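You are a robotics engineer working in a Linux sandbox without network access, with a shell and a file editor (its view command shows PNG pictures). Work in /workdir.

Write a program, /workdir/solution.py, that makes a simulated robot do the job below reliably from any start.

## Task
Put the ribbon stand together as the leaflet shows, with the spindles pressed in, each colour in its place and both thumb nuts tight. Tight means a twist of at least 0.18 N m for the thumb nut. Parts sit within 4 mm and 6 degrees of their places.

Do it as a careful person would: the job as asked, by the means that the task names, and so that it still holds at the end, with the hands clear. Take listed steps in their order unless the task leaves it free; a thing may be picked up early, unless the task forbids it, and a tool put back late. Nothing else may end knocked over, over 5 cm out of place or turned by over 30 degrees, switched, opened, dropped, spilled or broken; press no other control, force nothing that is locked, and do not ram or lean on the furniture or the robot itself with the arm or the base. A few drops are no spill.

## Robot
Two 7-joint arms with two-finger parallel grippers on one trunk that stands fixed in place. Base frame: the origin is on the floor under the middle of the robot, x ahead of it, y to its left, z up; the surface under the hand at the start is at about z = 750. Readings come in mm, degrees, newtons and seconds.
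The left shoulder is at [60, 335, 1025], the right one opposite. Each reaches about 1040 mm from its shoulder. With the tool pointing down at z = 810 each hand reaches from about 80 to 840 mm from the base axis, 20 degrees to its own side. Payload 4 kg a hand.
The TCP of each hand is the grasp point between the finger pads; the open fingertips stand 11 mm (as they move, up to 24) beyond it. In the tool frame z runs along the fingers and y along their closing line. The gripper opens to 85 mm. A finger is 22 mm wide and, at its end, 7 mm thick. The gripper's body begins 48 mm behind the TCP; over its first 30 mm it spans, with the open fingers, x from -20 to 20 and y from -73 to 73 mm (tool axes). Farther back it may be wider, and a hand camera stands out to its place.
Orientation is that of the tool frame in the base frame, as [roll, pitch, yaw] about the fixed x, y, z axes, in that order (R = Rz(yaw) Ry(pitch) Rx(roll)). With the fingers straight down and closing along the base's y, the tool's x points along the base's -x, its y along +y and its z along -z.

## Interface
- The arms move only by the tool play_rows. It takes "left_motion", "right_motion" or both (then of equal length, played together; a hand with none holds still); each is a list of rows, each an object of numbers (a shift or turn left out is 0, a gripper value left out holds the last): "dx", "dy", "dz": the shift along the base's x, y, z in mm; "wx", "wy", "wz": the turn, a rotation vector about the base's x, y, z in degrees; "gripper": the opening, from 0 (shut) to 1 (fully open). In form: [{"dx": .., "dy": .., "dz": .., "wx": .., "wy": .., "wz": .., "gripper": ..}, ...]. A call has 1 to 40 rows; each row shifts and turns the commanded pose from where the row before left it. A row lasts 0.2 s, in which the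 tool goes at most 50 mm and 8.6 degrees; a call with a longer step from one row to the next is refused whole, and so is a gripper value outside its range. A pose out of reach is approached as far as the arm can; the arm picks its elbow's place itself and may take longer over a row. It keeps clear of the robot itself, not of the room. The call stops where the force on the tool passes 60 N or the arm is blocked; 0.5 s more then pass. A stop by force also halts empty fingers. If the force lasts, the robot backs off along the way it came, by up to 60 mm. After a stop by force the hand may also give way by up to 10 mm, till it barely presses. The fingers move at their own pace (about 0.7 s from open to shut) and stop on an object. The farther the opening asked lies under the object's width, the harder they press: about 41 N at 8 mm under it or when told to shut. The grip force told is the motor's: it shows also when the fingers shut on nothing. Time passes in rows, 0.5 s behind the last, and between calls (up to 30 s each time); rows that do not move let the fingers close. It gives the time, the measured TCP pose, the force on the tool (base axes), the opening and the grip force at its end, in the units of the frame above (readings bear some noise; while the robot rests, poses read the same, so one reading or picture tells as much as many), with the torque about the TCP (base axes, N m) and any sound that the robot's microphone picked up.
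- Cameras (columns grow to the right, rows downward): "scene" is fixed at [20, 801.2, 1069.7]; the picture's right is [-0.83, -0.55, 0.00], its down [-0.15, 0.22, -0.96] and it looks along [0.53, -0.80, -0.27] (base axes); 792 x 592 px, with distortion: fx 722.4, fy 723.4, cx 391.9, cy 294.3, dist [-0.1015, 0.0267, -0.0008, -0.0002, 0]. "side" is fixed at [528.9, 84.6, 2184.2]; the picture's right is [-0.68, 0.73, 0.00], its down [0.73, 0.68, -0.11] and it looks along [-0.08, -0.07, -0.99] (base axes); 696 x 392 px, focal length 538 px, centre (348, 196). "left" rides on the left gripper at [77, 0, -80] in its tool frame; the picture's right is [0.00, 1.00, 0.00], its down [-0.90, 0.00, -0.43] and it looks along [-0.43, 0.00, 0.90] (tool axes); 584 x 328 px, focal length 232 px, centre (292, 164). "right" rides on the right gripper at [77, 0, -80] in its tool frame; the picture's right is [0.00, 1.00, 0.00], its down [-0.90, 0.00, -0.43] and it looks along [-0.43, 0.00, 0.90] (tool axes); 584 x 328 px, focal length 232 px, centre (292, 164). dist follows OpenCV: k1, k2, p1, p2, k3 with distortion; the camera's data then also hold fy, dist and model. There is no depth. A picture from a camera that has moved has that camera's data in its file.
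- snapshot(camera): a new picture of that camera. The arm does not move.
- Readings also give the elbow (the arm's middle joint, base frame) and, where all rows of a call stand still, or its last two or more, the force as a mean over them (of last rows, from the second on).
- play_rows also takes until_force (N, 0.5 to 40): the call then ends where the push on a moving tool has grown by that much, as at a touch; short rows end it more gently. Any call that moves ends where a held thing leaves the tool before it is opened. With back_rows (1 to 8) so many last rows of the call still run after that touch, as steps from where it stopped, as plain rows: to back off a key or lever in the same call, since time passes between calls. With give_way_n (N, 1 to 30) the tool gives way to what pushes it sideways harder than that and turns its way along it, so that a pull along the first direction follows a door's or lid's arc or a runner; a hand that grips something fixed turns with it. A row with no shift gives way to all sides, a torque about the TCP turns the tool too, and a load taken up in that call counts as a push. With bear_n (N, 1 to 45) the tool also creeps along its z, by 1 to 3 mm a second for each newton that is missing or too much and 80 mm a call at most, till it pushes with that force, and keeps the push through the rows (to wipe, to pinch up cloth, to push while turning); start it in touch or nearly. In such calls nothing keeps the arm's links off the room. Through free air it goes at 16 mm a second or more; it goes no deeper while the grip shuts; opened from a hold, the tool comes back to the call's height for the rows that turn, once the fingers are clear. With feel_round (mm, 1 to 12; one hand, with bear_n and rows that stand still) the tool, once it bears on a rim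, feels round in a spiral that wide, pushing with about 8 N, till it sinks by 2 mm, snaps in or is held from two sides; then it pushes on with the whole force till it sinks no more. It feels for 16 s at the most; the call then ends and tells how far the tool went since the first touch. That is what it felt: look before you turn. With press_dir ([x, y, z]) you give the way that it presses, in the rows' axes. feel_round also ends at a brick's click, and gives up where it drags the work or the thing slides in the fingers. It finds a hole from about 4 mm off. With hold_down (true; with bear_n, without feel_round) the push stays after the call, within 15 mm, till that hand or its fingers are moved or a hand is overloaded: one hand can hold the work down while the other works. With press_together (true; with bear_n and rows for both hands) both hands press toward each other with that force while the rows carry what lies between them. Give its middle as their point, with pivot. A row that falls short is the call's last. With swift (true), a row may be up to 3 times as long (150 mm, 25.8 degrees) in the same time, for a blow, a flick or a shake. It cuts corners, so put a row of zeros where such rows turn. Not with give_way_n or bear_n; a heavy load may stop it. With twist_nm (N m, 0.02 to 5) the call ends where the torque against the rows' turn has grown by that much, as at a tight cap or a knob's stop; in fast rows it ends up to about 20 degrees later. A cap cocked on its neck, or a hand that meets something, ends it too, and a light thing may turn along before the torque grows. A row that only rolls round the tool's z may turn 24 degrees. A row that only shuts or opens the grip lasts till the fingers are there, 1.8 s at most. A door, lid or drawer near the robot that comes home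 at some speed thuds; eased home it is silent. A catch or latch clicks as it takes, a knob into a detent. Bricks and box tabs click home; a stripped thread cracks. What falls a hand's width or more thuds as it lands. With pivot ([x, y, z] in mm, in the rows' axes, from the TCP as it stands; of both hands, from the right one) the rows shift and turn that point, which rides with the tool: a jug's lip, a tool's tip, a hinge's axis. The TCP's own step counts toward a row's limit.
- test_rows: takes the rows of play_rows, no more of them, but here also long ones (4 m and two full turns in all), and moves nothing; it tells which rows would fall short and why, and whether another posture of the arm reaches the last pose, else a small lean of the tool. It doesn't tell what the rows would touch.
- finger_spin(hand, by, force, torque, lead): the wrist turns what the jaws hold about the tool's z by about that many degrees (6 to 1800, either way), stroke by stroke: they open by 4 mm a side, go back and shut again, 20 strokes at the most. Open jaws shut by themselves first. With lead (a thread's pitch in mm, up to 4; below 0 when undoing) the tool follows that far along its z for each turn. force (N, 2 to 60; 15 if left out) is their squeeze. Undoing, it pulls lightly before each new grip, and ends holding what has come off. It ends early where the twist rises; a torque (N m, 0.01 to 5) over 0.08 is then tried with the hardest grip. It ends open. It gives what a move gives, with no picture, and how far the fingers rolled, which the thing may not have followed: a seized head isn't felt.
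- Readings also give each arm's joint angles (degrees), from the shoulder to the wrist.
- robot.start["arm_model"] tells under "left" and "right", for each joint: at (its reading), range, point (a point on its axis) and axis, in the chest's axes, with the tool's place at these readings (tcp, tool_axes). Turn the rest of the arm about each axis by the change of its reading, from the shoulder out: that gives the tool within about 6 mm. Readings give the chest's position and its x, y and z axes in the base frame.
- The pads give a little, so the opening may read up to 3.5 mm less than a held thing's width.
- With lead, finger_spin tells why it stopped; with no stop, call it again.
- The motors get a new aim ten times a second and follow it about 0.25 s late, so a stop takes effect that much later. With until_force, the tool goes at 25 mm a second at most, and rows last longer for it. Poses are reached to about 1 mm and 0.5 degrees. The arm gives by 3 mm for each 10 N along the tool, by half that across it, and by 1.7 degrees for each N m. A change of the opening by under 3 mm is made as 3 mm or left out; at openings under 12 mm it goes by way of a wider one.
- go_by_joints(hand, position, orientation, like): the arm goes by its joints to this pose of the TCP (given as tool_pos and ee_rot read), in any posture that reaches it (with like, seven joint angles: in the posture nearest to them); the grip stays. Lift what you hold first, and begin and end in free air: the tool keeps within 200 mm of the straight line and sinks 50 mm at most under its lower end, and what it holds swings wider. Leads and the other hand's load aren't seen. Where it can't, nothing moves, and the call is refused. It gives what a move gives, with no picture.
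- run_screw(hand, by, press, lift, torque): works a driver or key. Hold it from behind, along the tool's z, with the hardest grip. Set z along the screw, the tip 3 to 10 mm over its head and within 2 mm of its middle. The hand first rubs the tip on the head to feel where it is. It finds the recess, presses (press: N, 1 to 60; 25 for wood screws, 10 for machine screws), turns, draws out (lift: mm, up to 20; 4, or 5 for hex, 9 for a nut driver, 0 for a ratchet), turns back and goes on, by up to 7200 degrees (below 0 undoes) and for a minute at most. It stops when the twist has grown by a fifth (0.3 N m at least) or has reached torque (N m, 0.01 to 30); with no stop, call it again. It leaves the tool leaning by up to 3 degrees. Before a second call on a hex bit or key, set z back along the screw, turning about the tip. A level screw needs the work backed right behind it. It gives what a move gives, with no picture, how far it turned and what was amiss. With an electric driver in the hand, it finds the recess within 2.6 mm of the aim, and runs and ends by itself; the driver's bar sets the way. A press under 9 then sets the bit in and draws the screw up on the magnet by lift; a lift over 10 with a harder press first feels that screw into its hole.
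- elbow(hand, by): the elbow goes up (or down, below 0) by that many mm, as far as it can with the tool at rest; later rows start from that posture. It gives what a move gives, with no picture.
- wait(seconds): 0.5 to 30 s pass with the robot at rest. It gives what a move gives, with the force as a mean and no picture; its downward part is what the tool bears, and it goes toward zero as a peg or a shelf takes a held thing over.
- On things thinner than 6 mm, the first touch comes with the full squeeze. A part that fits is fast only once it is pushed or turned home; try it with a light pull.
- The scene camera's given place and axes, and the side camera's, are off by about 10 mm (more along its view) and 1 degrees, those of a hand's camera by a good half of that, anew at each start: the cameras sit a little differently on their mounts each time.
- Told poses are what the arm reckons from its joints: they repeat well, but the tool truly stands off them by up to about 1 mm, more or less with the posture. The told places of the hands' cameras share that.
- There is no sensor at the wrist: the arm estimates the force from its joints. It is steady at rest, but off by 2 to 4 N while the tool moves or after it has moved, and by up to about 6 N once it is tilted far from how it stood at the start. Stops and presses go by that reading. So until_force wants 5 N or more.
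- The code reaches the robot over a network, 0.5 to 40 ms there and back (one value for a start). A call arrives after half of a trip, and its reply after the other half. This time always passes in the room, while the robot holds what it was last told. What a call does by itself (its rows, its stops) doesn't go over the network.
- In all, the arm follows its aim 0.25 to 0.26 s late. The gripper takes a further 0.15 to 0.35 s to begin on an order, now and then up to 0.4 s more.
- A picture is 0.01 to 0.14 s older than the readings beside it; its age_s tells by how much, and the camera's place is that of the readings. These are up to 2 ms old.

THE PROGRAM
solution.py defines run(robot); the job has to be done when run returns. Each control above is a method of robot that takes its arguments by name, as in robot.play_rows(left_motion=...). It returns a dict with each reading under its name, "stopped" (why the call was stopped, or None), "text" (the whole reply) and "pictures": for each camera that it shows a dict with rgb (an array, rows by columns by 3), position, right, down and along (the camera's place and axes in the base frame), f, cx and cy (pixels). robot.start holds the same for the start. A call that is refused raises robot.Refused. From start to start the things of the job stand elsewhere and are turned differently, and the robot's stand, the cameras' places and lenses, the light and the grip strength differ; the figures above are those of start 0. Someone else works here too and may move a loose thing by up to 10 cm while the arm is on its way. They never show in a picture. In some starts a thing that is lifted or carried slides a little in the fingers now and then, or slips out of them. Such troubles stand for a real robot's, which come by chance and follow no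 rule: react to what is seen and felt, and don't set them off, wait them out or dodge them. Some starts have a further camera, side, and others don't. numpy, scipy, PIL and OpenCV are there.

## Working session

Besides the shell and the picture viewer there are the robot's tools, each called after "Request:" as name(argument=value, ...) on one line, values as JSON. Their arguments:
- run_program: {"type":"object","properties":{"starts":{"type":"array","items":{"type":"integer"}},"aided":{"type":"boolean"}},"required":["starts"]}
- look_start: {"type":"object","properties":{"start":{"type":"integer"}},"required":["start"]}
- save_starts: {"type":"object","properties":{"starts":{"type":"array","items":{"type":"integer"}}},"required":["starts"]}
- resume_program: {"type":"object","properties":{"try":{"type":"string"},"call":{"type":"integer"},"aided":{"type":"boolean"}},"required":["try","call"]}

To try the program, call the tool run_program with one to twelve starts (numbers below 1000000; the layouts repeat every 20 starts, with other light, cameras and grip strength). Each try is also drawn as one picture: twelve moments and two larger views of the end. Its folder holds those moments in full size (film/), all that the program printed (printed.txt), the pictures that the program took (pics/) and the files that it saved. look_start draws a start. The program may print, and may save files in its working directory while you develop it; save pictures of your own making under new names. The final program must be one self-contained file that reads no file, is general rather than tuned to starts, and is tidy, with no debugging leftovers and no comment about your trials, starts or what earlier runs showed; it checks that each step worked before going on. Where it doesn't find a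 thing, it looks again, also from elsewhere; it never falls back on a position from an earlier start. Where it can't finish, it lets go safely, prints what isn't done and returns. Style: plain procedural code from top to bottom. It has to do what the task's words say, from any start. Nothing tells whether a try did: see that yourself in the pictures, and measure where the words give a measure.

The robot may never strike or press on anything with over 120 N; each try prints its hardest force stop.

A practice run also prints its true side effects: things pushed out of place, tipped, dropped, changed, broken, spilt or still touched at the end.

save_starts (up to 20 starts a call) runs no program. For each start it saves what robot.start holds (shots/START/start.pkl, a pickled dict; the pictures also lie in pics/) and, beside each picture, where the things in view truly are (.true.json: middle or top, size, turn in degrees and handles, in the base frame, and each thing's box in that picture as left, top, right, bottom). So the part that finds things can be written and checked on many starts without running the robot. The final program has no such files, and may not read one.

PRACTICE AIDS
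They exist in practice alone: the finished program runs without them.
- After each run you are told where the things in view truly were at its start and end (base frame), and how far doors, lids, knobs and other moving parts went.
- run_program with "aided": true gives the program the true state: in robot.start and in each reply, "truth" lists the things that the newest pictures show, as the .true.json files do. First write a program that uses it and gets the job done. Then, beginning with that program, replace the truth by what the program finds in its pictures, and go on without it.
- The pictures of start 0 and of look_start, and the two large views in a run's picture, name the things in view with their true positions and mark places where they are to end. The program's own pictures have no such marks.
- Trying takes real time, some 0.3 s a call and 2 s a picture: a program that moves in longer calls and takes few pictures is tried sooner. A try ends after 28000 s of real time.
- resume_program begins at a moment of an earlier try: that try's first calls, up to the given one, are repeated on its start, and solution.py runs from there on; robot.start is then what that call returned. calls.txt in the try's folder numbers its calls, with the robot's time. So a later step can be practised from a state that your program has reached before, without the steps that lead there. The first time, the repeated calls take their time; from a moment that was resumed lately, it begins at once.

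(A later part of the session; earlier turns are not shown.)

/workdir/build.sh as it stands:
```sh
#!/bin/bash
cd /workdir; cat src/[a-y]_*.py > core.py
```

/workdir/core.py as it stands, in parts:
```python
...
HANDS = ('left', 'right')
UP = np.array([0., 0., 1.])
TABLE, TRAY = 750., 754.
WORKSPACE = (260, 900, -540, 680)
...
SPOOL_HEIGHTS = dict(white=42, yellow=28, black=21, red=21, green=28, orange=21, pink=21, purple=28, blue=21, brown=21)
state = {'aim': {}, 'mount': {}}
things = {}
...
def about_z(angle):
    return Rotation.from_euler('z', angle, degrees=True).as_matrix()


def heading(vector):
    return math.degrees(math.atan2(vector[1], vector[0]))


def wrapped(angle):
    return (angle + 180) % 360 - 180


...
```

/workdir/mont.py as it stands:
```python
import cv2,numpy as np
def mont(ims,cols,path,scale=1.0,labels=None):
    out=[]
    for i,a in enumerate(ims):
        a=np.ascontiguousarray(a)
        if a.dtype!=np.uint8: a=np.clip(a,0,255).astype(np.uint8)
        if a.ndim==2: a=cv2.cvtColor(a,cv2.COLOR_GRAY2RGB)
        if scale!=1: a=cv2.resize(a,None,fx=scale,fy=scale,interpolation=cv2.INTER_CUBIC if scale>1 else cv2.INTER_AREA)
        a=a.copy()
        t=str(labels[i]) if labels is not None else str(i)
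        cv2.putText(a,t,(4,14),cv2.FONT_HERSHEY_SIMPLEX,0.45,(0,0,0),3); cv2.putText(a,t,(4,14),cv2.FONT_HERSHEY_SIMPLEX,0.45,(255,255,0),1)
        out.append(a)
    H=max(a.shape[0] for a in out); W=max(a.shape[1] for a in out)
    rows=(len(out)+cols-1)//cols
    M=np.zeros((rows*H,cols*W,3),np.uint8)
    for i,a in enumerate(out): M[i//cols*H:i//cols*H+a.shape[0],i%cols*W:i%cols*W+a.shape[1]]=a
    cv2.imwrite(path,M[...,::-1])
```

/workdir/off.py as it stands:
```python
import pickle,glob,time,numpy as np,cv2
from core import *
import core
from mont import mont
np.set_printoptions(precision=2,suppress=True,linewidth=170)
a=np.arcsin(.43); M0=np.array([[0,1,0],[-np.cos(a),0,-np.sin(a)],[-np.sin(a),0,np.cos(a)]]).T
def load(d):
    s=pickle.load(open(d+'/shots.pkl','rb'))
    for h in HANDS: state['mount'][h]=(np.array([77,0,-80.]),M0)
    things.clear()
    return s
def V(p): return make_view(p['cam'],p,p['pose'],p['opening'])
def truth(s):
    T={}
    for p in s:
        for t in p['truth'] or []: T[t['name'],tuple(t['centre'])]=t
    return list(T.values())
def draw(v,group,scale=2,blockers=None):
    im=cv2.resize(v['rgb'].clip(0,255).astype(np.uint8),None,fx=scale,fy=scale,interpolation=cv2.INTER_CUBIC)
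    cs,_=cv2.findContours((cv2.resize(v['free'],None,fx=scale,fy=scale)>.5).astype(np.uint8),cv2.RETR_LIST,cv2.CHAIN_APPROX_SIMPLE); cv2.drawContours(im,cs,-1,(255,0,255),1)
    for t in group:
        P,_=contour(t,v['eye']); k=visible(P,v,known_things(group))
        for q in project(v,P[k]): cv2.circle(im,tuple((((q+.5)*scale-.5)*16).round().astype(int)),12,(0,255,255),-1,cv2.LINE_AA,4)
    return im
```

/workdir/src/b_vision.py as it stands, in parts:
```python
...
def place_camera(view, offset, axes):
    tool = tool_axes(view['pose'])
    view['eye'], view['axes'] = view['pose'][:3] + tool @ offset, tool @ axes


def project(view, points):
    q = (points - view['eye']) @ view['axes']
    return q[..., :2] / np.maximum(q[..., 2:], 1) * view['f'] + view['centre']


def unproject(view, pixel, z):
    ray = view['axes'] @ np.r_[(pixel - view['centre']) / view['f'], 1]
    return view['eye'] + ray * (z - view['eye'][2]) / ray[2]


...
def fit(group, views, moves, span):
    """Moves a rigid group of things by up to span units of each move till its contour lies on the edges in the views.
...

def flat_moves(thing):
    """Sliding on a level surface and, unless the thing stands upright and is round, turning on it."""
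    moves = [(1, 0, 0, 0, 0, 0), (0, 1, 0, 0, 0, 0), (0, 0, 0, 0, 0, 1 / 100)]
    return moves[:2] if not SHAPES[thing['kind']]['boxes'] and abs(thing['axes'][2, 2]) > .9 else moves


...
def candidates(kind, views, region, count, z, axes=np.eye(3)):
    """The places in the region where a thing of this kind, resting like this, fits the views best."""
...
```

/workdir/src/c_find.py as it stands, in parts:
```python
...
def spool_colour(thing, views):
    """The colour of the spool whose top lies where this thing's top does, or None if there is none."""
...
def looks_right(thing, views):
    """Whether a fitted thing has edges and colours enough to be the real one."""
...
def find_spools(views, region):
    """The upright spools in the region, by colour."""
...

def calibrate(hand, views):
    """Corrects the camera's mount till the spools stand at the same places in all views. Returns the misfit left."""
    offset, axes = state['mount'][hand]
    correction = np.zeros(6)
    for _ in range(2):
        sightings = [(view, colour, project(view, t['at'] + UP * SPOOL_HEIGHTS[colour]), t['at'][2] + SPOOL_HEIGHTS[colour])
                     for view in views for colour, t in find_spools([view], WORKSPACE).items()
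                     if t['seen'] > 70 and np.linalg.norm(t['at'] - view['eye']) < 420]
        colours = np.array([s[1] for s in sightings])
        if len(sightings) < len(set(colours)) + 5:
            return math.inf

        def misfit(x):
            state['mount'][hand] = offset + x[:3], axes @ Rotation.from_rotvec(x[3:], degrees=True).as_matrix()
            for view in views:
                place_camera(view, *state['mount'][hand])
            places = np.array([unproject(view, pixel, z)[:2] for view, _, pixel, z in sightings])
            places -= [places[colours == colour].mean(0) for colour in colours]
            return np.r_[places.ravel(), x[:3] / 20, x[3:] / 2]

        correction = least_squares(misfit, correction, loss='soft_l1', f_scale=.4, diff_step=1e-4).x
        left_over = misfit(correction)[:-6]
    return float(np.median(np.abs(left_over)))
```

```bash
cd /workdir; python3 - <<'EOF'
import re
s=open('src/c_find.py').read()
i=s.index('def calibrate')
s=s[:i]+'''def calibrate(hand, views):
    """Corrects the camera's mount till the spools stand at the same places in all views. Returns the misfit left."""
    offset, axes = state['mount'][hand]
    sightings = []
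    for view in views:
        for thing in candidates('red', [view], WORKSPACE, 7, TRAY + 3):
            quality, seen = fit([thing], [view], SLIDES, 1)
            quality, seen = fit([thing], [view], SLIDES, 0)
            colour = spool_colour(thing, [view]) if quality > .55 and seen > 90 else None
            top = (thing['at'] + UP * SPOOL_HEIGHTS['red'] - view['eye']) @ view['axes']
            if colour not in (None, 'white') and np.linalg.norm(top) < 420:
                sightings.append((view, colour, top, TRAY + SPOOL_HEIGHTS[colour]))
    colours = np.array([s[1] for s in sightings])
    if len(sightings) < len(set(colours)) + 5:
        return math.inf

    def misfit(x):
        state['mount'][hand] = offset + x[:3], axes @ Rotation.from_rotvec(x[3:], degrees=True).as_matrix()
        for view in views:
            place_camera(view, *state['mount'][hand])
        tops = [view['eye'] + view['axes'] @ top for view, _, top, _ in sightings]
        places = np.array([unproject(view, project(view, top), z)[:2] for (view, _, _, z), top in zip(sightings, tops)])
        places -= [places[colours == colour].mean(0) for colour in colours]
        heights = np.array([top[2] - s[3] for s, top in zip(sightings, tops)])
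        state['dbg']=heights
        return np.r_[places.ravel(), heights * ZW, x[:3] / 20, x[3:] / 2]

    correction = least_squares(misfit, np.zeros(6), loss='soft_l1', f_scale=.4).x
    return float(np.median(np.abs(misfit(correction)[:2 * len(sightings)])))
ZW=0.0
'''
open('src/c_find.py','w').write(s)
s=open('src/b_vision.py').read()
s=s.replace('''def flat_moves(thing):''','''SLIDES = [(1, 0, 0, 0, 0, 0), (0, 1, 0, 0, 0, 0), (0, 0, 3, 0, 0, 0)]


def flat_moves(thing):''')
open('src/b_vision.py','w').write(s)
EOF
./build.sh
cat > t10.py <<'EOF'
from off import *
import sys
core.ZW=float(sys.argv[1])
cal={}
for d in sorted(glob.glob('runs/011_*'))[:8]:
    s=load(d); T={t['name'].split()[0]:t for t in truth(s) if 'spool' in t['name']}
    b=[t for t in truth(s) if 'stand' in t['name']][0]
    for h in HANDS:
        t0=time.time()
        vs=[V(p) for p in s if p['cam']==h and p['tag'] in('survey','cal')]
        m=calibrate(h,vs); o,A=state['mount'][h]
        out=''
        for p in s:
            if p['cam']==h and p['tag'] in('stand','bar'):
                v=V(p); t=dict(kind='stand',at=np.array(b['centre'][:2]+[750.]),axes=about_z(b['yaw']+90),state='loose')
                fit([t],[v],flat_moves(t),4); q=fit([t],[v],SLIDES+[(0,0,0,0,0,.01)],0);q=fit([t],[v],SLIDES+[(0,0,0,0,0,.01)],0)
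                out+=f" {t['at']-(b['centre'][:2]+[750.])} {wrapped(heading(t['axes'][:,0])-b['yaw']-90):.1f} q{q[0]:.2f}"
        print(d[-2:],h[0],f'{m:.2f}',o-[77,0,-80],Rotation.from_matrix(M0.T@A).as_rotvec(degrees=True),f"z {np.median(state['dbg']):.1f}+-{np.std(state['dbg']):.1f}",out)
    cal[d]=dict(state['mount'])
pickle.dump(cal,open('v/cal.pkl','wb'))
EOF
python3 t10.py 0;  python3 t10.py 0.3
```

```text
21 l 0.12 [ 3.49 -0.3  -9.53] [-0.28 -0.18  0.3 ] z 1.7+-1.2  [ 1.6  -1.2   3.31] -0.2 q0.78 [ 1.   -2.58  1.34] -0.1 q0.75
21 r 0.12 [ 1.21  2.56 -6.9 ] [0.39 0.1  0.27] z 1.9+-0.6  [ 0.02 -0.91  0.74] 0.1 q0.87 [0.23 0.18 0.74] 0.4 q0.89
23 l 0.06 [ 6.02 -0.37 -4.28] [-0.08  0.38 -0.16] z 0.6+-0.6  [ 0.27  1.04 -0.31] -0.1 q0.87 [0.38 1.13 0.49] 0.0 q0.89
23 r 0.14 [  9.87   1.25 -11.17] [ 0.1   0.09 -0.29] z 2.5+-1.1  [ 2.09 -0.6   1.18] -0.1 q0.81 [ 1.47 -0.18  0.78] -0.0 q0.84
24 l 0.14 [ 1.45  6.8  -4.01] [ 0.36 -0.15  0.39] z 0.2+-0.7  [-0.47  0.83 -0.02] -0.3 q0.84 [-0.13  0.43  0.01] -0.2 q0.80
24 r 0.11 [ 1.84 -1.48  4.01] [-0.39 -0.49  0.13] z 0.9+-0.7  [-1.71 -0.8  -1.02] -0.4 q0.72 [-2.07 -1.33 -0.3 ] -0.5 q0.86
26 l 0.26 [-5.21 -4.49 -5.35] [ 0.05 -0.3   0.05] z -0.6+-1.2  [-1.38 -1.36 -0.77] -0.3 q0.84 [-1.82 -0.06 -0.33] -0.3 q0.89
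26 r 0.06 [ 4.82 -7.6  -8.14] [ 0.2  -0.82  0.21] z 0.8+-0.9  [ 0.17  0.63 -1.23] 0.2 q0.87 [ 0.8   0.13 -0.81] 0.2 q0.88
31 l 0.08 [ 1.94  3.62 -8.89] [ 0.05 -0.04 -0.16] z -0.1+-1.1  [ 0.05  0.2  -0.03] 0.3 q0.82 [ 0.65  0.38 -0.26] 0.4 q0.81
31 r 0.07 [ 4.84  1.66 -7.85] [0.23 0.13 0.56] z 1.4+-1.0  [0.14 1.54 0.37] 0.3 q0.75 [0.17 0.61 0.37] -0.1 q0.86
32 l 0.06 [1.59 6.55 3.48] [ 0.27 -0.29  0.59] z 0.7+-1.0  [0.86 1.65 0.57] 0.2 q0.84 [1.21 1.18 0.83] 0.2 q0.88
32 r 0.07 [-6.6  -2.74 12.98] [ 0.12  0.4  -0.  ] z 1.4+-0.3  [ 0.7  -1.09  0.17] -0.1 q0.85 [ 0.28 -0.03  1.29] -0.2 q0.82
33 l 0.07 [-1.13  1.82 10.73] [ 0.17 -0.26 -0.3 ] z 0.6+-0.5  [ 0.13 -0.7   0.03] 0.2 q0.82 [ 0.1  -0.07  0.36] 0.3 q0.84
33 r 0.06 [-1.14 -4.45  3.27] [-0.3   0.37  0.04] z 1.3+-0.5  [-0.4   2.06 -0.06] 0.2 q0.84 [-0.52  1.5   1.56] 0.3 q0.86
38 l 0.08 [-2.35 -3.34  3.06] [-0.01  0.16  0.45] z 0.6+-0.6  [-0.71  0.31 -0.6 ] -0.1 q0.86 [-0.09  0.76  0.2 ] 0.0 q0.88
38 r 0.18 [ 1.77 -4.44  4.73] [-0.38 -0.05  0.42] z 1.6+-0.4  [ 0.75 -2.62 -0.06] -0.2 q0.86 [ 1.3  -2.14 -0.09] -0.1 q0.87
21 l 0.16 [ 3.57 -0.41 -7.89] [-0.44 -0.16  0.38] z 0.5+-1.3  [ 1.4  -1.12  1.83] -0.3 q0.78 [ 0.58 -2.14  0.05] -0.2 q0.75
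21 r 0.16 [ 1.17  1.94 -4.82] [0.21 0.23 0.27] z 0.2+-0.9  [-0.83 -0.51 -1.49] 0.3 q0.86 [ 0.16 -0.13 -0.9 ] 0.4 q0.89
23 l 0.07 [ 6.   -0.77 -3.46] [-0.15  0.47 -0.06] z 0.0+-0.6  [ 0.21  1.01 -1.07] -0.2 q0.88 [ 0.14  1.36 -0.15] -0.0 q0.89
23 r 0.20 [ 9.28  0.01 -8.77] [-0.01  0.35 -0.25] z 0.1+-1.3  [ 0.98 -0.73 -1.12] 0.0 q0.80 [ 1.28 -0.81 -0.66] 0.1 q0.82
24 l 0.15 [ 1.36  6.65 -4.07] [ 0.38 -0.12  0.38] z 0.2+-0.7  [-0.46  0.79 -0.05] -0.2 q0.84 [-0.14  0.44  0.01] -0.2 q0.81
24 r 0.14 [ 1.84 -0.52  4.86] [-0.48 -0.71  0.05] z 0.2+-0.6  [-2.04 -0.8  -2.1 ] -0.5 q0.75 [-1.93 -1.3  -2.08] -0.4 q0.85
26 l 0.26 [-4.45 -4.97 -5.85] [-0.05 -0.21  0.12] z 0.2+-1.2  [-1.43 -1.46 -0.09] -0.4 q0.85 [-1.71 -0.36  0.34] -0.3 q0.89
26 r 0.05 [ 3.73 -7.42 -7.86] [ 0.38 -0.85  0.41] z 0.0+-0.8  [-0.12 -0.09 -1.42] -0.0 q0.87 [ 0.72 -0.38 -1.31] -0.1 q0.89
31 l 0.09 [ 1.92  2.93 -9.18] [0.08 0.1  0.07] z 0.1+-1.0  [0.03 0.06 0.2 ] 0.1 q0.82 [ 0.41  0.2  -0.02] 0.2 q0.83
31 r 0.09 [ 3.99  0.75 -6.68] [0.29 0.32 0.63] z 0.0+-1.0  [-0.49  1.43 -0.94] 0.2 q0.74 [-0.1   0.29  0.3 ] -0.1 q0.85
32 l 0.05 [1.05 7.21 3.91] [ 0.34 -0.44  0.57] z 0.1+-0.9  [0.95 1.85 0.06] 0.2 q0.83 [1.13 1.44 0.28] 0.1 q0.88
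32 r 0.07 [-7.41 -2.5  14.16] [ 0.17  0.35 -0.09] z 0.0+-0.3  [ 0.1  -0.79 -0.97] -0.0 q0.85 [ 0.23 -0.05 -0.34] -0.1 q0.82
33 l 0.08 [-1.32  2.16 11.18] [ 0.16 -0.33 -0.32] z 0.1+-0.5  [ 0.15 -0.63 -0.43] 0.3 q0.82 [ 0.05  0.1  -0.07] 0.3 q0.83
33 r 0.08 [-0.86 -4.76  4.93] [-0.51  0.45 -0.12] z 0.0+-0.3  [-0.92  3.01 -1.67] 0.5 q0.82 [-0.54  1.84  0.17] 0.4 q0.85
38 l 0.08 [-2.33 -3.38  3.66] [-0.06  0.17  0.47] z 0.1+-0.6  [-0.74  0.33 -1.14] -0.1 q0.86 [-0.21  0.97 -0.28] -0.0 q0.88
38 r 0.18 [ 1.64 -5.07  6.27] [-0.5   0.1   0.42] z 0.1+-0.4  [ 0.06 -2.75 -1.65] -0.2 q0.86 [ 1.21 -2.46 -1.11] -0.0 q0.86
```

```bash
cd /workdir; sed -i "/state\['dbg'\]/d; /^ZW=/d; s/heights \* ZW/heights \/ 10/" src/c_find.py; ./build.sh
cat > t11.py <<'EOF'
from off import *
cal={}
for d in sorted(glob.glob('runs/011_*'))[:8]:
    s=load(d); T=truth(s); vs={}
    for h in HANDS:
        vs[h]=[V(p) for p in s if p['cam']==h and p['tag'] in('survey','cal')]
        calibrate(h,vs[h])
    cal[d]=dict(state['mount'])
    allv=vs['left']+vs['right']
    things.update(find_spools(allv,WORKSPACE))
    print(d,len(things))
    for kind,n,z,name in (('stand',2,TABLE,'stand'),('bar',3,TABLE,'top bar'),('guide',4,TRAY,'guide'),('spindle',6,TRAY,'spindle'),('nut',6,TRAY,'spindle')):
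        t0=time.time(); c=candidates(kind,allv,WORKSPACE,n,z); out=[]
        for t in c:
            near=min([u for u in T if name in u['name']],key=lambda u:np.hypot(*(np.array(u['centre'][:2])-t['at'][:2])))
            out.append(f"{np.hypot(*(np.array(near['centre'][:2])-t['at'][:2])):.1f},{wrapped(heading(t['axes'][:,0])-near['yaw']-90):.0f} s{t['score']:.2f} q{t['quality']:.2f}{'*' if looks_right(t,allv) else ''}")
        print('  ',kind,f'{time.time()-t0:.1f}s',' | '.join(out))
        if kind=='stand': things['stand']=max(c,key=lambda t:t['quality'])
pickle.dump(cal,open('v/cal.pkl','wb'))
EOF
python3 t11.py
```

```text
runs/011_start21 10
   stand 1.1s 1.3,-180 s0.62 q0.43* | 1.2,0 s0.62 q0.65* | 18.3,-180 s0.49 q0.39 | 16.2,0 s0.49 q0.39
   bar 0.9s 0.4,0 s0.84 q0.66* | 16.5,0 s0.51 q0.45 | 83.4,-0 s0.50 q0.50*
   guide 3.0s 371.5,-1 s0.58 q0.26 | 309.7,2 s0.58 q0.25 | 178.0,-179 s0.57 q0.43* | 647.5,-0 s0.56 q0.23
   spindle 2.8s 1.9,0 s0.26 q0.52* | 324.1,0 s0.25 q0.48* | 2.7,0 s0.24 q0.49* | 872.6,0 s0.20 q0.42* | 829.5,0 s0.19 q0.47* | 136.5,0 s0.19 q0.27
   nut 0.3s 97.3,0 s0.73 q0.63* | 56.5,0 s0.71 q0.68* | 152.9,0 s0.57 q0.00 | 623.6,0 s0.46 q0.00 | 70.8,0 s0.45 q0.00 | 167.7,0 s0.43 q0.00
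runs/011_start23 10
   stand 1.2s 0.7,0 s0.77 q0.58* | 0.7,-180 s0.77 q0.36 | 41.2,0 s0.47 q0.32 | 42.2,-180 s0.47 q0.30
   bar 1.0s 1.3,0 s0.79 q0.60* | 15.7,0 s0.50 q0.44 | 83.5,-0 s0.49 q0.47*
   guide 3.1s 7.7,-180 s0.57 q0.40* | 125.9,3 s0.57 q0.45* | 297.7,-179 s0.57 q0.36 | 282.1,-179 s0.56 q0.34
   spindle 2.8s 67.9,0 s0.35 q0.24 | 539.0,0 s0.32 q0.31 | 1.9,0 s0.31 q0.55* | 168.2,0 s0.27 q0.34 | 530.9,0 s0.26 q0.38* | 131.6,0 s0.25 q0.28
   nut 0.3s 96.0,0 s0.68 q0.70* | 54.1,0 s0.64 q0.76* | 712.2,0 s0.47 q0.00 | 623.9,0 s0.45 q0.00 | 156.0,0 s0.45 q0.00 | 567.2,0 s0.43 q0.00
runs/011_start24 10
   stand 1.1s 2.7,-1 s0.64 q0.56* | 2.7,179 s0.64 q0.43* | 18.0,-1 s0.44 q0.42* | 18.7,179 s0.44 q0.38
   bar 0.9s 0.8,-0 s0.79 q0.77* | 17.4,-0 s0.50 q0.54* | 46.6,-0 s0.49 q0.50*
   guide 3.0s 141.4,180 s0.57 q0.31 | 161.0,178 s0.57 q0.34* | 346.6,-0 s0.56 q0.43* | 129.2,0 s0.56 q0.42*
   spindle 2.7s 0.8,2 s0.35 q0.53* | 653.2,2 s0.30 q0.37* | 1.0,2 s0.29 q0.52* | 198.1,2 s0.28 q0.27 | 0.7,2 s0.25 q0.58* | 66.9,2 s0.24 q0.24
   nut 0.3s 54.4,2 s0.78 q0.75* | 95.9,2 s0.78 q0.77* | 467.8,2 s0.47 q0.37* | 630.8,2 s0.45 q0.00 | 718.2,2 s0.44 q0.00 | 155.2,2 s0.39 q0.00
runs/011_start26 10
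   stand 1.1s 2.0,0 s0.76 q0.64* | 2.0,-180 s0.76 q0.38 | 19.5,0 s0.46 q0.35 | 18.4,-180 s0.46 q0.31
   bar 0.9s 1.7,0 s0.82 q0.69* | 16.7,0 s0.50 q0.48* | 13.2,0 s0.49 q0.49*
   guide 3.0s 8.2,0 s0.60 q0.44* | 152.6,178 s0.58 q0.44* | 26.8,180 s0.55 q0.34* | 383.6,2 s0.55 q0.41
   spindle 2.7s 163.4,0 s0.32 q0.61* | 2.5,0 s0.31 q0.55* | 440.2,0 s0.29 q0.41* | 135.7,0 s0.27 q0.24 | 2.8,0 s0.24 q0.55* | 880.3,0 s0.22 q0.45*
   nut 0.3s 57.7,0 s0.71 q0.60* | 99.7,0 s0.71 q0.63* | 716.7,0 s0.40 q0.00 | 167.7,0 s0.39 q0.00 | 154.1,0 s0.39 q0.00 | 72.2,0 s0.37 q0.00
runs/011_start31 10
   stand 1.0s 3.0,-180 s0.52 q0.41* | 2.8,0 s0.52 q0.57* | 53.3,-180 s0.45 q0.34 | 49.5,0 s0.45 q0.33
   bar 0.9s 1.9,-0 s0.73 q0.56* | 16.6,-0 s0.47 q0.36 | 46.9,-0 s0.46 q0.35
   guide 3.0s 8.1,0 s0.60 q0.39* | 129.1,179 s0.56 q0.39* | 16.4,0 s0.55 q0.34* | 657.0,0 s0.55 q0.30
   spindle 2.7s 333.4,0 s0.26 q0.34 | 302.9,0 s0.26 q0.35* | 0.7,0 s0.24 q0.56* | 0.8,0 s0.24 q0.60* | 136.4,0 s0.24 q0.25 | 136.5,0 s0.23 q0.29
   nut 0.3s 55.0,0 s0.65 q0.68* | 96.2,0 s0.62 q0.62* | 716.1,0 s0.47 q0.00 | 153.6,0 s0.45 q0.00 | 628.8,0 s0.39 q0.00 | 71.0,0 s0.38 q0.00
runs/011_start32 10
   stand 1.1s 1.7,0 s0.76 q0.69* | 1.8,-180 s0.76 q0.46* | 20.0,0 s0.49 q0.40* | 19.8,-180 s0.49 q0.37
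   bar 1.0s 1.4,0 s0.80 q0.71* | 15.3,0 s0.50 q0.57* | 51.1,0 s0.50 q0.51*
   guide 3.0s 3.8,2 s0.59 q0.33* | 172.6,-2 s0.58 q0.37* | 381.8,179 s0.58 q0.34 | 150.9,177 s0.58 q0.38*
   spindle 2.6s 151.8,0 s0.39 q0.39* | 1.4,0 s0.31 q0.60* | 931.8,0 s0.31 q0.44* | 426.0,0 s0.27 q0.47* | 959.2,0 s0.27 q0.52* | 217.8,0 s0.25 q0.23
   nut 0.3s 95.0,0 s0.77 q0.73* | 53.7,0 s0.75 q0.70* | 726.0,0 s0.44 q0.00 | 637.3,0 s0.41 q0.00 | 143.3,0 s0.41 q0.00 | 576.8,0 s0.40 q0.00
runs/011_start33 10
   stand 1.0s 1.1,-180 s0.51 q0.48* | 1.1,0 s0.51 q0.68* | 19.9,-180 s0.44 q0.43* | 14.6,0 s0.44 q0.47*
   bar 0.8s 0.5,-1 s0.76 q0.60* | 16.7,-1 s0.47 q0.37 | 13.9,-1 s0.46 q0.37
   guide 2.8s 145.6,2 s0.58 q0.35* | 4.0,2 s0.58 q0.34* | 123.0,179 s0.56 q0.43* | 163.5,2 s0.55 q0.36*
   spindle 2.5s 0.3,0 s0.40 q0.60* | 0.3,0 s0.31 q0.58* | 289.6,0 s0.27 q0.34 | 659.6,0 s0.26 q0.40* | 129.5,0 s0.22 q0.47* | 128.8,0 s0.21 q0.29
   nut 0.3s 96.5,0 s0.83 q0.82* | 55.3,0 s0.81 q0.81* | 716.9,0 s0.43 q0.00 | 629.3,0 s0.42 q0.00 | 569.6,0 s0.41 q0.00 | 704.0,0 s0.39 q0.00
runs/011_start38 10
   stand 1.0s 2.2,-0 s0.76 q0.71* | 2.3,180 s0.76 q0.46* | 43.3,0 s0.50 q0.42* | 43.4,180 s0.50 q0.40
   bar 0.9s 1.3,-180 s0.74 q0.78* | 17.7,-180 s0.51 q0.58* | 14.0,-180 s0.47 q0.57*
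   guide 2.8s 125.8,180 s0.55 q0.46* | 413.4,8 s0.55 q0.41* | 392.0,6 s0.54 q0.38* | 4.6,2 s0.53 q0.37*
   spindle 2.5s 1.6,0 s0.38 q0.56* | 1.5,0 s0.34 q0.58* | 68.3,0 s0.32 q0.26 | 164.1,0 s0.30 q0.60* | 130.6,0 s0.24 q0.29 | 129.2,0 s0.24 q0.47*
   nut 0.3s 96.4,0 s0.70 q0.71* | 54.9,0 s0.70 q0.74* | 154.8,0 s0.44 q0.00 | 476.0,0 s0.41 q0.40* | 719.6,0 s0.40 q0.00 | 630.5,0 s0.36 q0.00
```

```bash
cd /workdir && ls -la . src && cat build.sh && cat src/a_geom.py
```

```text
.:
total 152
drwxr-xr-x  8 agent agent  4096 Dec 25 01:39 .
drwxr-xr-x 22 root  root   4096 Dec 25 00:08 ..
-rwxr-xr-x  1 agent agent    54 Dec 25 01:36 build.sh
-rw-r--r--  1 agent agent   293 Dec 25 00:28 cal0.pkl
-rw-r--r--  1 agent agent 24972 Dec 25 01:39 core.py
-rw-r--r--  1 agent agent  1154 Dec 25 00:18 lib0.py
-rw-r--r--  1 agent agent  2205 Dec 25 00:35 lib1.py
-rw-r--r--  1 agent agent   906 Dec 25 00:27 mont.py
-rw-r--r--  1 agent agent  2557 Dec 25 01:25 mot.py
-rw-r--r--  1 agent agent  1159 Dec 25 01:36 off.py
drwxr-xr-x  2 agent agent  4096 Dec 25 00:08 pics
drwxr-xr-x 19 agent agent  4096 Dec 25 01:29 runs
drwxr-xr-x 22 agent agent  4096 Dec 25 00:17 shots
-rw-r--r--  1 agent agent  4306 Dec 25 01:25 solution.py
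drwxr-xr-x  2 agent agent  4096 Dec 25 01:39 src
drwxr-xr-x  3 agent agent  4096 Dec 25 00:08 start0
-rw-r--r--  1 agent agent   738 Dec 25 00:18 t1.py
-rw-r--r--  1 agent agent  1127 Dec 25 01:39 t10.py
-rw-r--r--  1 agent agent  1133 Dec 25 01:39 t11.py
-rw-r--r--  1 agent agent  2254 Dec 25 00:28 t2.py
-rw-r--r--  1 agent agent  1419 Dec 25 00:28 t3.py
-rw-r--r--  1 agent agent  1808 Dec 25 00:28 t4.py
-rw-r--r--  1 agent agent  1959 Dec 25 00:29 t5.py
-rw-r--r--  1 agent agent  2095 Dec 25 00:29 t6.py
-rw-r--r--  1 agent agent   302 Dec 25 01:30 t7.py
-rw-r--r--  1 agent agent   621 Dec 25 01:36 t8.py
-rw-r--r--  1 agent agent  1000 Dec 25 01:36 t9.py
-rw-r--r--  1 agent agent   705 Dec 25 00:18 tr.py
drwxr-xr-x  2 agent agent  4096 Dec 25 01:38 v
-rw-r--r--  1 agent agent  1976 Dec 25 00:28 vz.py

src:
total 40
drwxr-xr-x 2 agent agent  4096 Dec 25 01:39 .
drwxr-xr-x 8 agent agent  4096 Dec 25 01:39 ..
-rw-r--r-- 1 agent agent  5427 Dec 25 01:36 a_geom.py
-rw-r--r-- 1 agent agent 13796 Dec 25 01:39 b_vision.py
-rw-r--r-- 1 agent agent  5749 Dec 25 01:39 c_find.py
#!/bin/bash
cd /workdir; cat src/[a-y]_*.py > core.py
"""Puts the ribbon stand together with two arms and their hand cameras.

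Lengths are in mm, angles in degrees. A hand's pose is [x, y, z, yaw, lean, roll]: yaw is the side its camera is
on, and lean tips the fingers toward that side. A thing is a dict with its kind, the middle of its foot (at), its
axes and its state (loose, lost, held or placed).
"""
import itertools
import math

import cv2
import numpy as np
from scipy.optimize import least_squares, linear_sum_assignment
from scipy.spatial.transform import Rotation

HANDS = ('left', 'right')
UP = np.array([0., 0., 1.])
TABLE, TRAY = 750., 754.
WORKSPACE = (260, 900, -540, 680)

# The stand's x points from the guide to the spindles, its y to the leaflet's left.
BASE_TOP, POST_TOP, STUD_TOP = 20.5, 115., 137.
SPINDLE_X, SPINDLE_YS, POST_YS, GUIDE_X = 18., (82., 0., -82.), (132., -132.), -42.
SPINDLE_FOOT, COLLAR_TOP = 7., 24.
STACKS = (('white', 'red', 'pink'), ('yellow', 'green', 'purple'), ('black', 'orange', 'blue', 'brown'))
SPOOL_HEIGHTS = dict(white=42, yellow=28, black=21, red=21, green=28, orange=21, pink=21, purple=28, blue=21, brown=21)

state = {'aim': {}, 'mount': {}}
things = {}


# ---------------------------------------------------------------- shapes

def polyline(corners, spacing=4.):
    """Rows of a point and its tangent along a closed polygon."""
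    corners = np.array(corners, float)
    rows = []
    for a, b in zip(corners, np.roll(corners, -1, 0)):
        length = np.linalg.norm(b - a)
        n = max(1, int(length / spacing))
        rows += [np.r_[a + (b - a) * (i + .5) / n, (b - a) / length] for i in range(n)]
    return np.array(rows)


def ring(x, y, z, radius):
    """Rows of a point and its tangent along a level circle."""
    a = np.linspace(0, 2 * np.pi, max(16, int(radius * 1.8)), endpoint=False)
    return np.c_[x + radius * np.cos(a), y + radius * np.sin(a), z + 0 * a, -np.sin(a), np.cos(a), 0 * a]


def rectangle(x, y, z, hx, hy):
    return polyline([(x - hx, y - hy, z), (x + hx, y - hy, z), (x + hx, y + hy, z), (x - hx, y + hy, z)])


def build_shapes():
    """Each kind's sharp edges, its rods (x, y, radius, foot, top) and its boxes (x, y, half x, half y, foot, top)."""
    shapes = {}
    shapes['stand'] = (
        [rectangle(0, 0, BASE_TOP, 55, 145)] + [ring(SPINDLE_X, y, BASE_TOP, 6.2) for y in SPINDLE_YS]
        + [ring(SPINDLE_X, y, POST_TOP, 8) for y in POST_YS]
        + [rectangle(GUIDE_X, y, 34, 8.2, 9.2) for y in (-105.3, 105.3)],
        [(SPINDLE_X, y, 8, BASE_TOP, POST_TOP) for y in POST_YS] + [(SPINDLE_X, y, 3, POST_TOP, STUD_TOP) for y in POST_YS],
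        [(0, 0, 55, 145, 0, BASE_TOP)] + [(GUIDE_X, y, 8.2, 9.2, BASE_TOP, 34) for y in (-105.3, 105.3)])
    shapes['spindle'] = ([ring(0, 0, 115, 6), ring(0, 0, 17, 10)], [(0, 0, 6, 0, 116), (0, 0, 3, 116, 119), (0, 0, 10, 14, 17)], [])
    for colour, height in SPOOL_HEIGHTS.items():
        radii = (6.4, 28) if colour == 'white' else (6.4, 9.2, 21.6, 28)
        shapes[colour] = ([ring(0, 0, height, r) for r in radii], [(0, 0, 28, 0, height)], [])
    comb = [(-110, 0), (-110, 40)]
    for y in (-82, 0, 82):
        comb += [(y - 13, 40), (y - 13, 16), (y + 13, 16), (y + 13, 40)]
    comb += [(110, 40), (110, 0)]
    shapes['guide'] = (
        [polyline([(x, y, z) for y, z in comb]) for x in (-4, 4)], [],
        [(0, 0, 4, 110, 0, 16)] + [(0, y, 4, half, 14, 40) for y, half in ((-102.5, 7.5), (-41, 28), (41, 28), (102.5, 7.5))])
    shapes['bar'] = (
        [rectangle(0, 0, 12, 14, 145)] + [ring(0, y, 12, 7) for y in SPINDLE_YS] + [ring(0, y, 12, 3.6) for y in POST_YS],
        [], [(0, 0, 14, 145, 0, 12)])
    shapes['nut'] = ([ring(0, 0, 14.3, 3.6), ring(0, 0, 14.3, 13)], [(0, 0, 13, 6, 14.3), (0, 0, 6, 0, 6)], [])
    return {kind: dict(edges=np.vstack(edges), rods=rods, boxes=boxes) for kind, (edges, rods, boxes) in shapes.items()}


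SHAPES = build_shapes()


def about_z(angle):
    return Rotation.from_euler('z', angle, degrees=True).as_matrix()


def heading(vector):
    return math.degrees(math.atan2(vector[1], vector[0]))


def wrapped(angle):
    return (angle + 180) % 360 - 180


def tool_axes(pose):
    return Rotation.from_euler('ZYX', [pose[3], -pose[4], pose[5]], degrees=True).as_matrix() @ np.diag([1., -1., -1.])


def fingertip(opening):
    """How far the fingertips stand beyond the TCP."""
    return math.sqrt(57.15 ** 2 - (opening / 2 - 5.5) ** 2) - 32.9


def gripper_parts(opening):
    """The gripper as convex outlines in the tool's y and z, each with its extent along x."""
    pad, tip = opening / 2, fingertip(opening)
    swing = math.radians(34) - math.asin((pad - 5.5) / 57.15)
    knuckle_y, knuckle_z = 30.6 + 31.8 * math.cos(swing), -83 + 31.8 * math.sin(swing)
    finger = [(pad, tip), (pad + 7, tip), (pad + 8, tip - 19), (pad + 14, tip - 38), (pad, tip - 38)]
    links = [(pad + 1, tip - 38), (pad + 14, tip - 38), (pad + 31, tip - 47), (knuckle_y + 6, knuckle_z + 4),
             (knuckle_y + 4, knuckle_z - 7), (6, -90), (6, -72)]
    parts = [([(side * y, z) for y, z in outline], -half, half) for side in (-1, 1) for outline, half in ((finger, 11), (links, 20))]
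    for half_y, z0, z1, x0, x1 in ((22, -48, -80, -20, 20), (40, -76, -200, -40, 40), (28, -74, -120, -60, -28),
                                   (46, -68, -115, 40, 100)):
        parts.append(([(-half_y, z0), (half_y, z0), (half_y, z1), (-half_y, z1)], x0, x1))
    return parts
```

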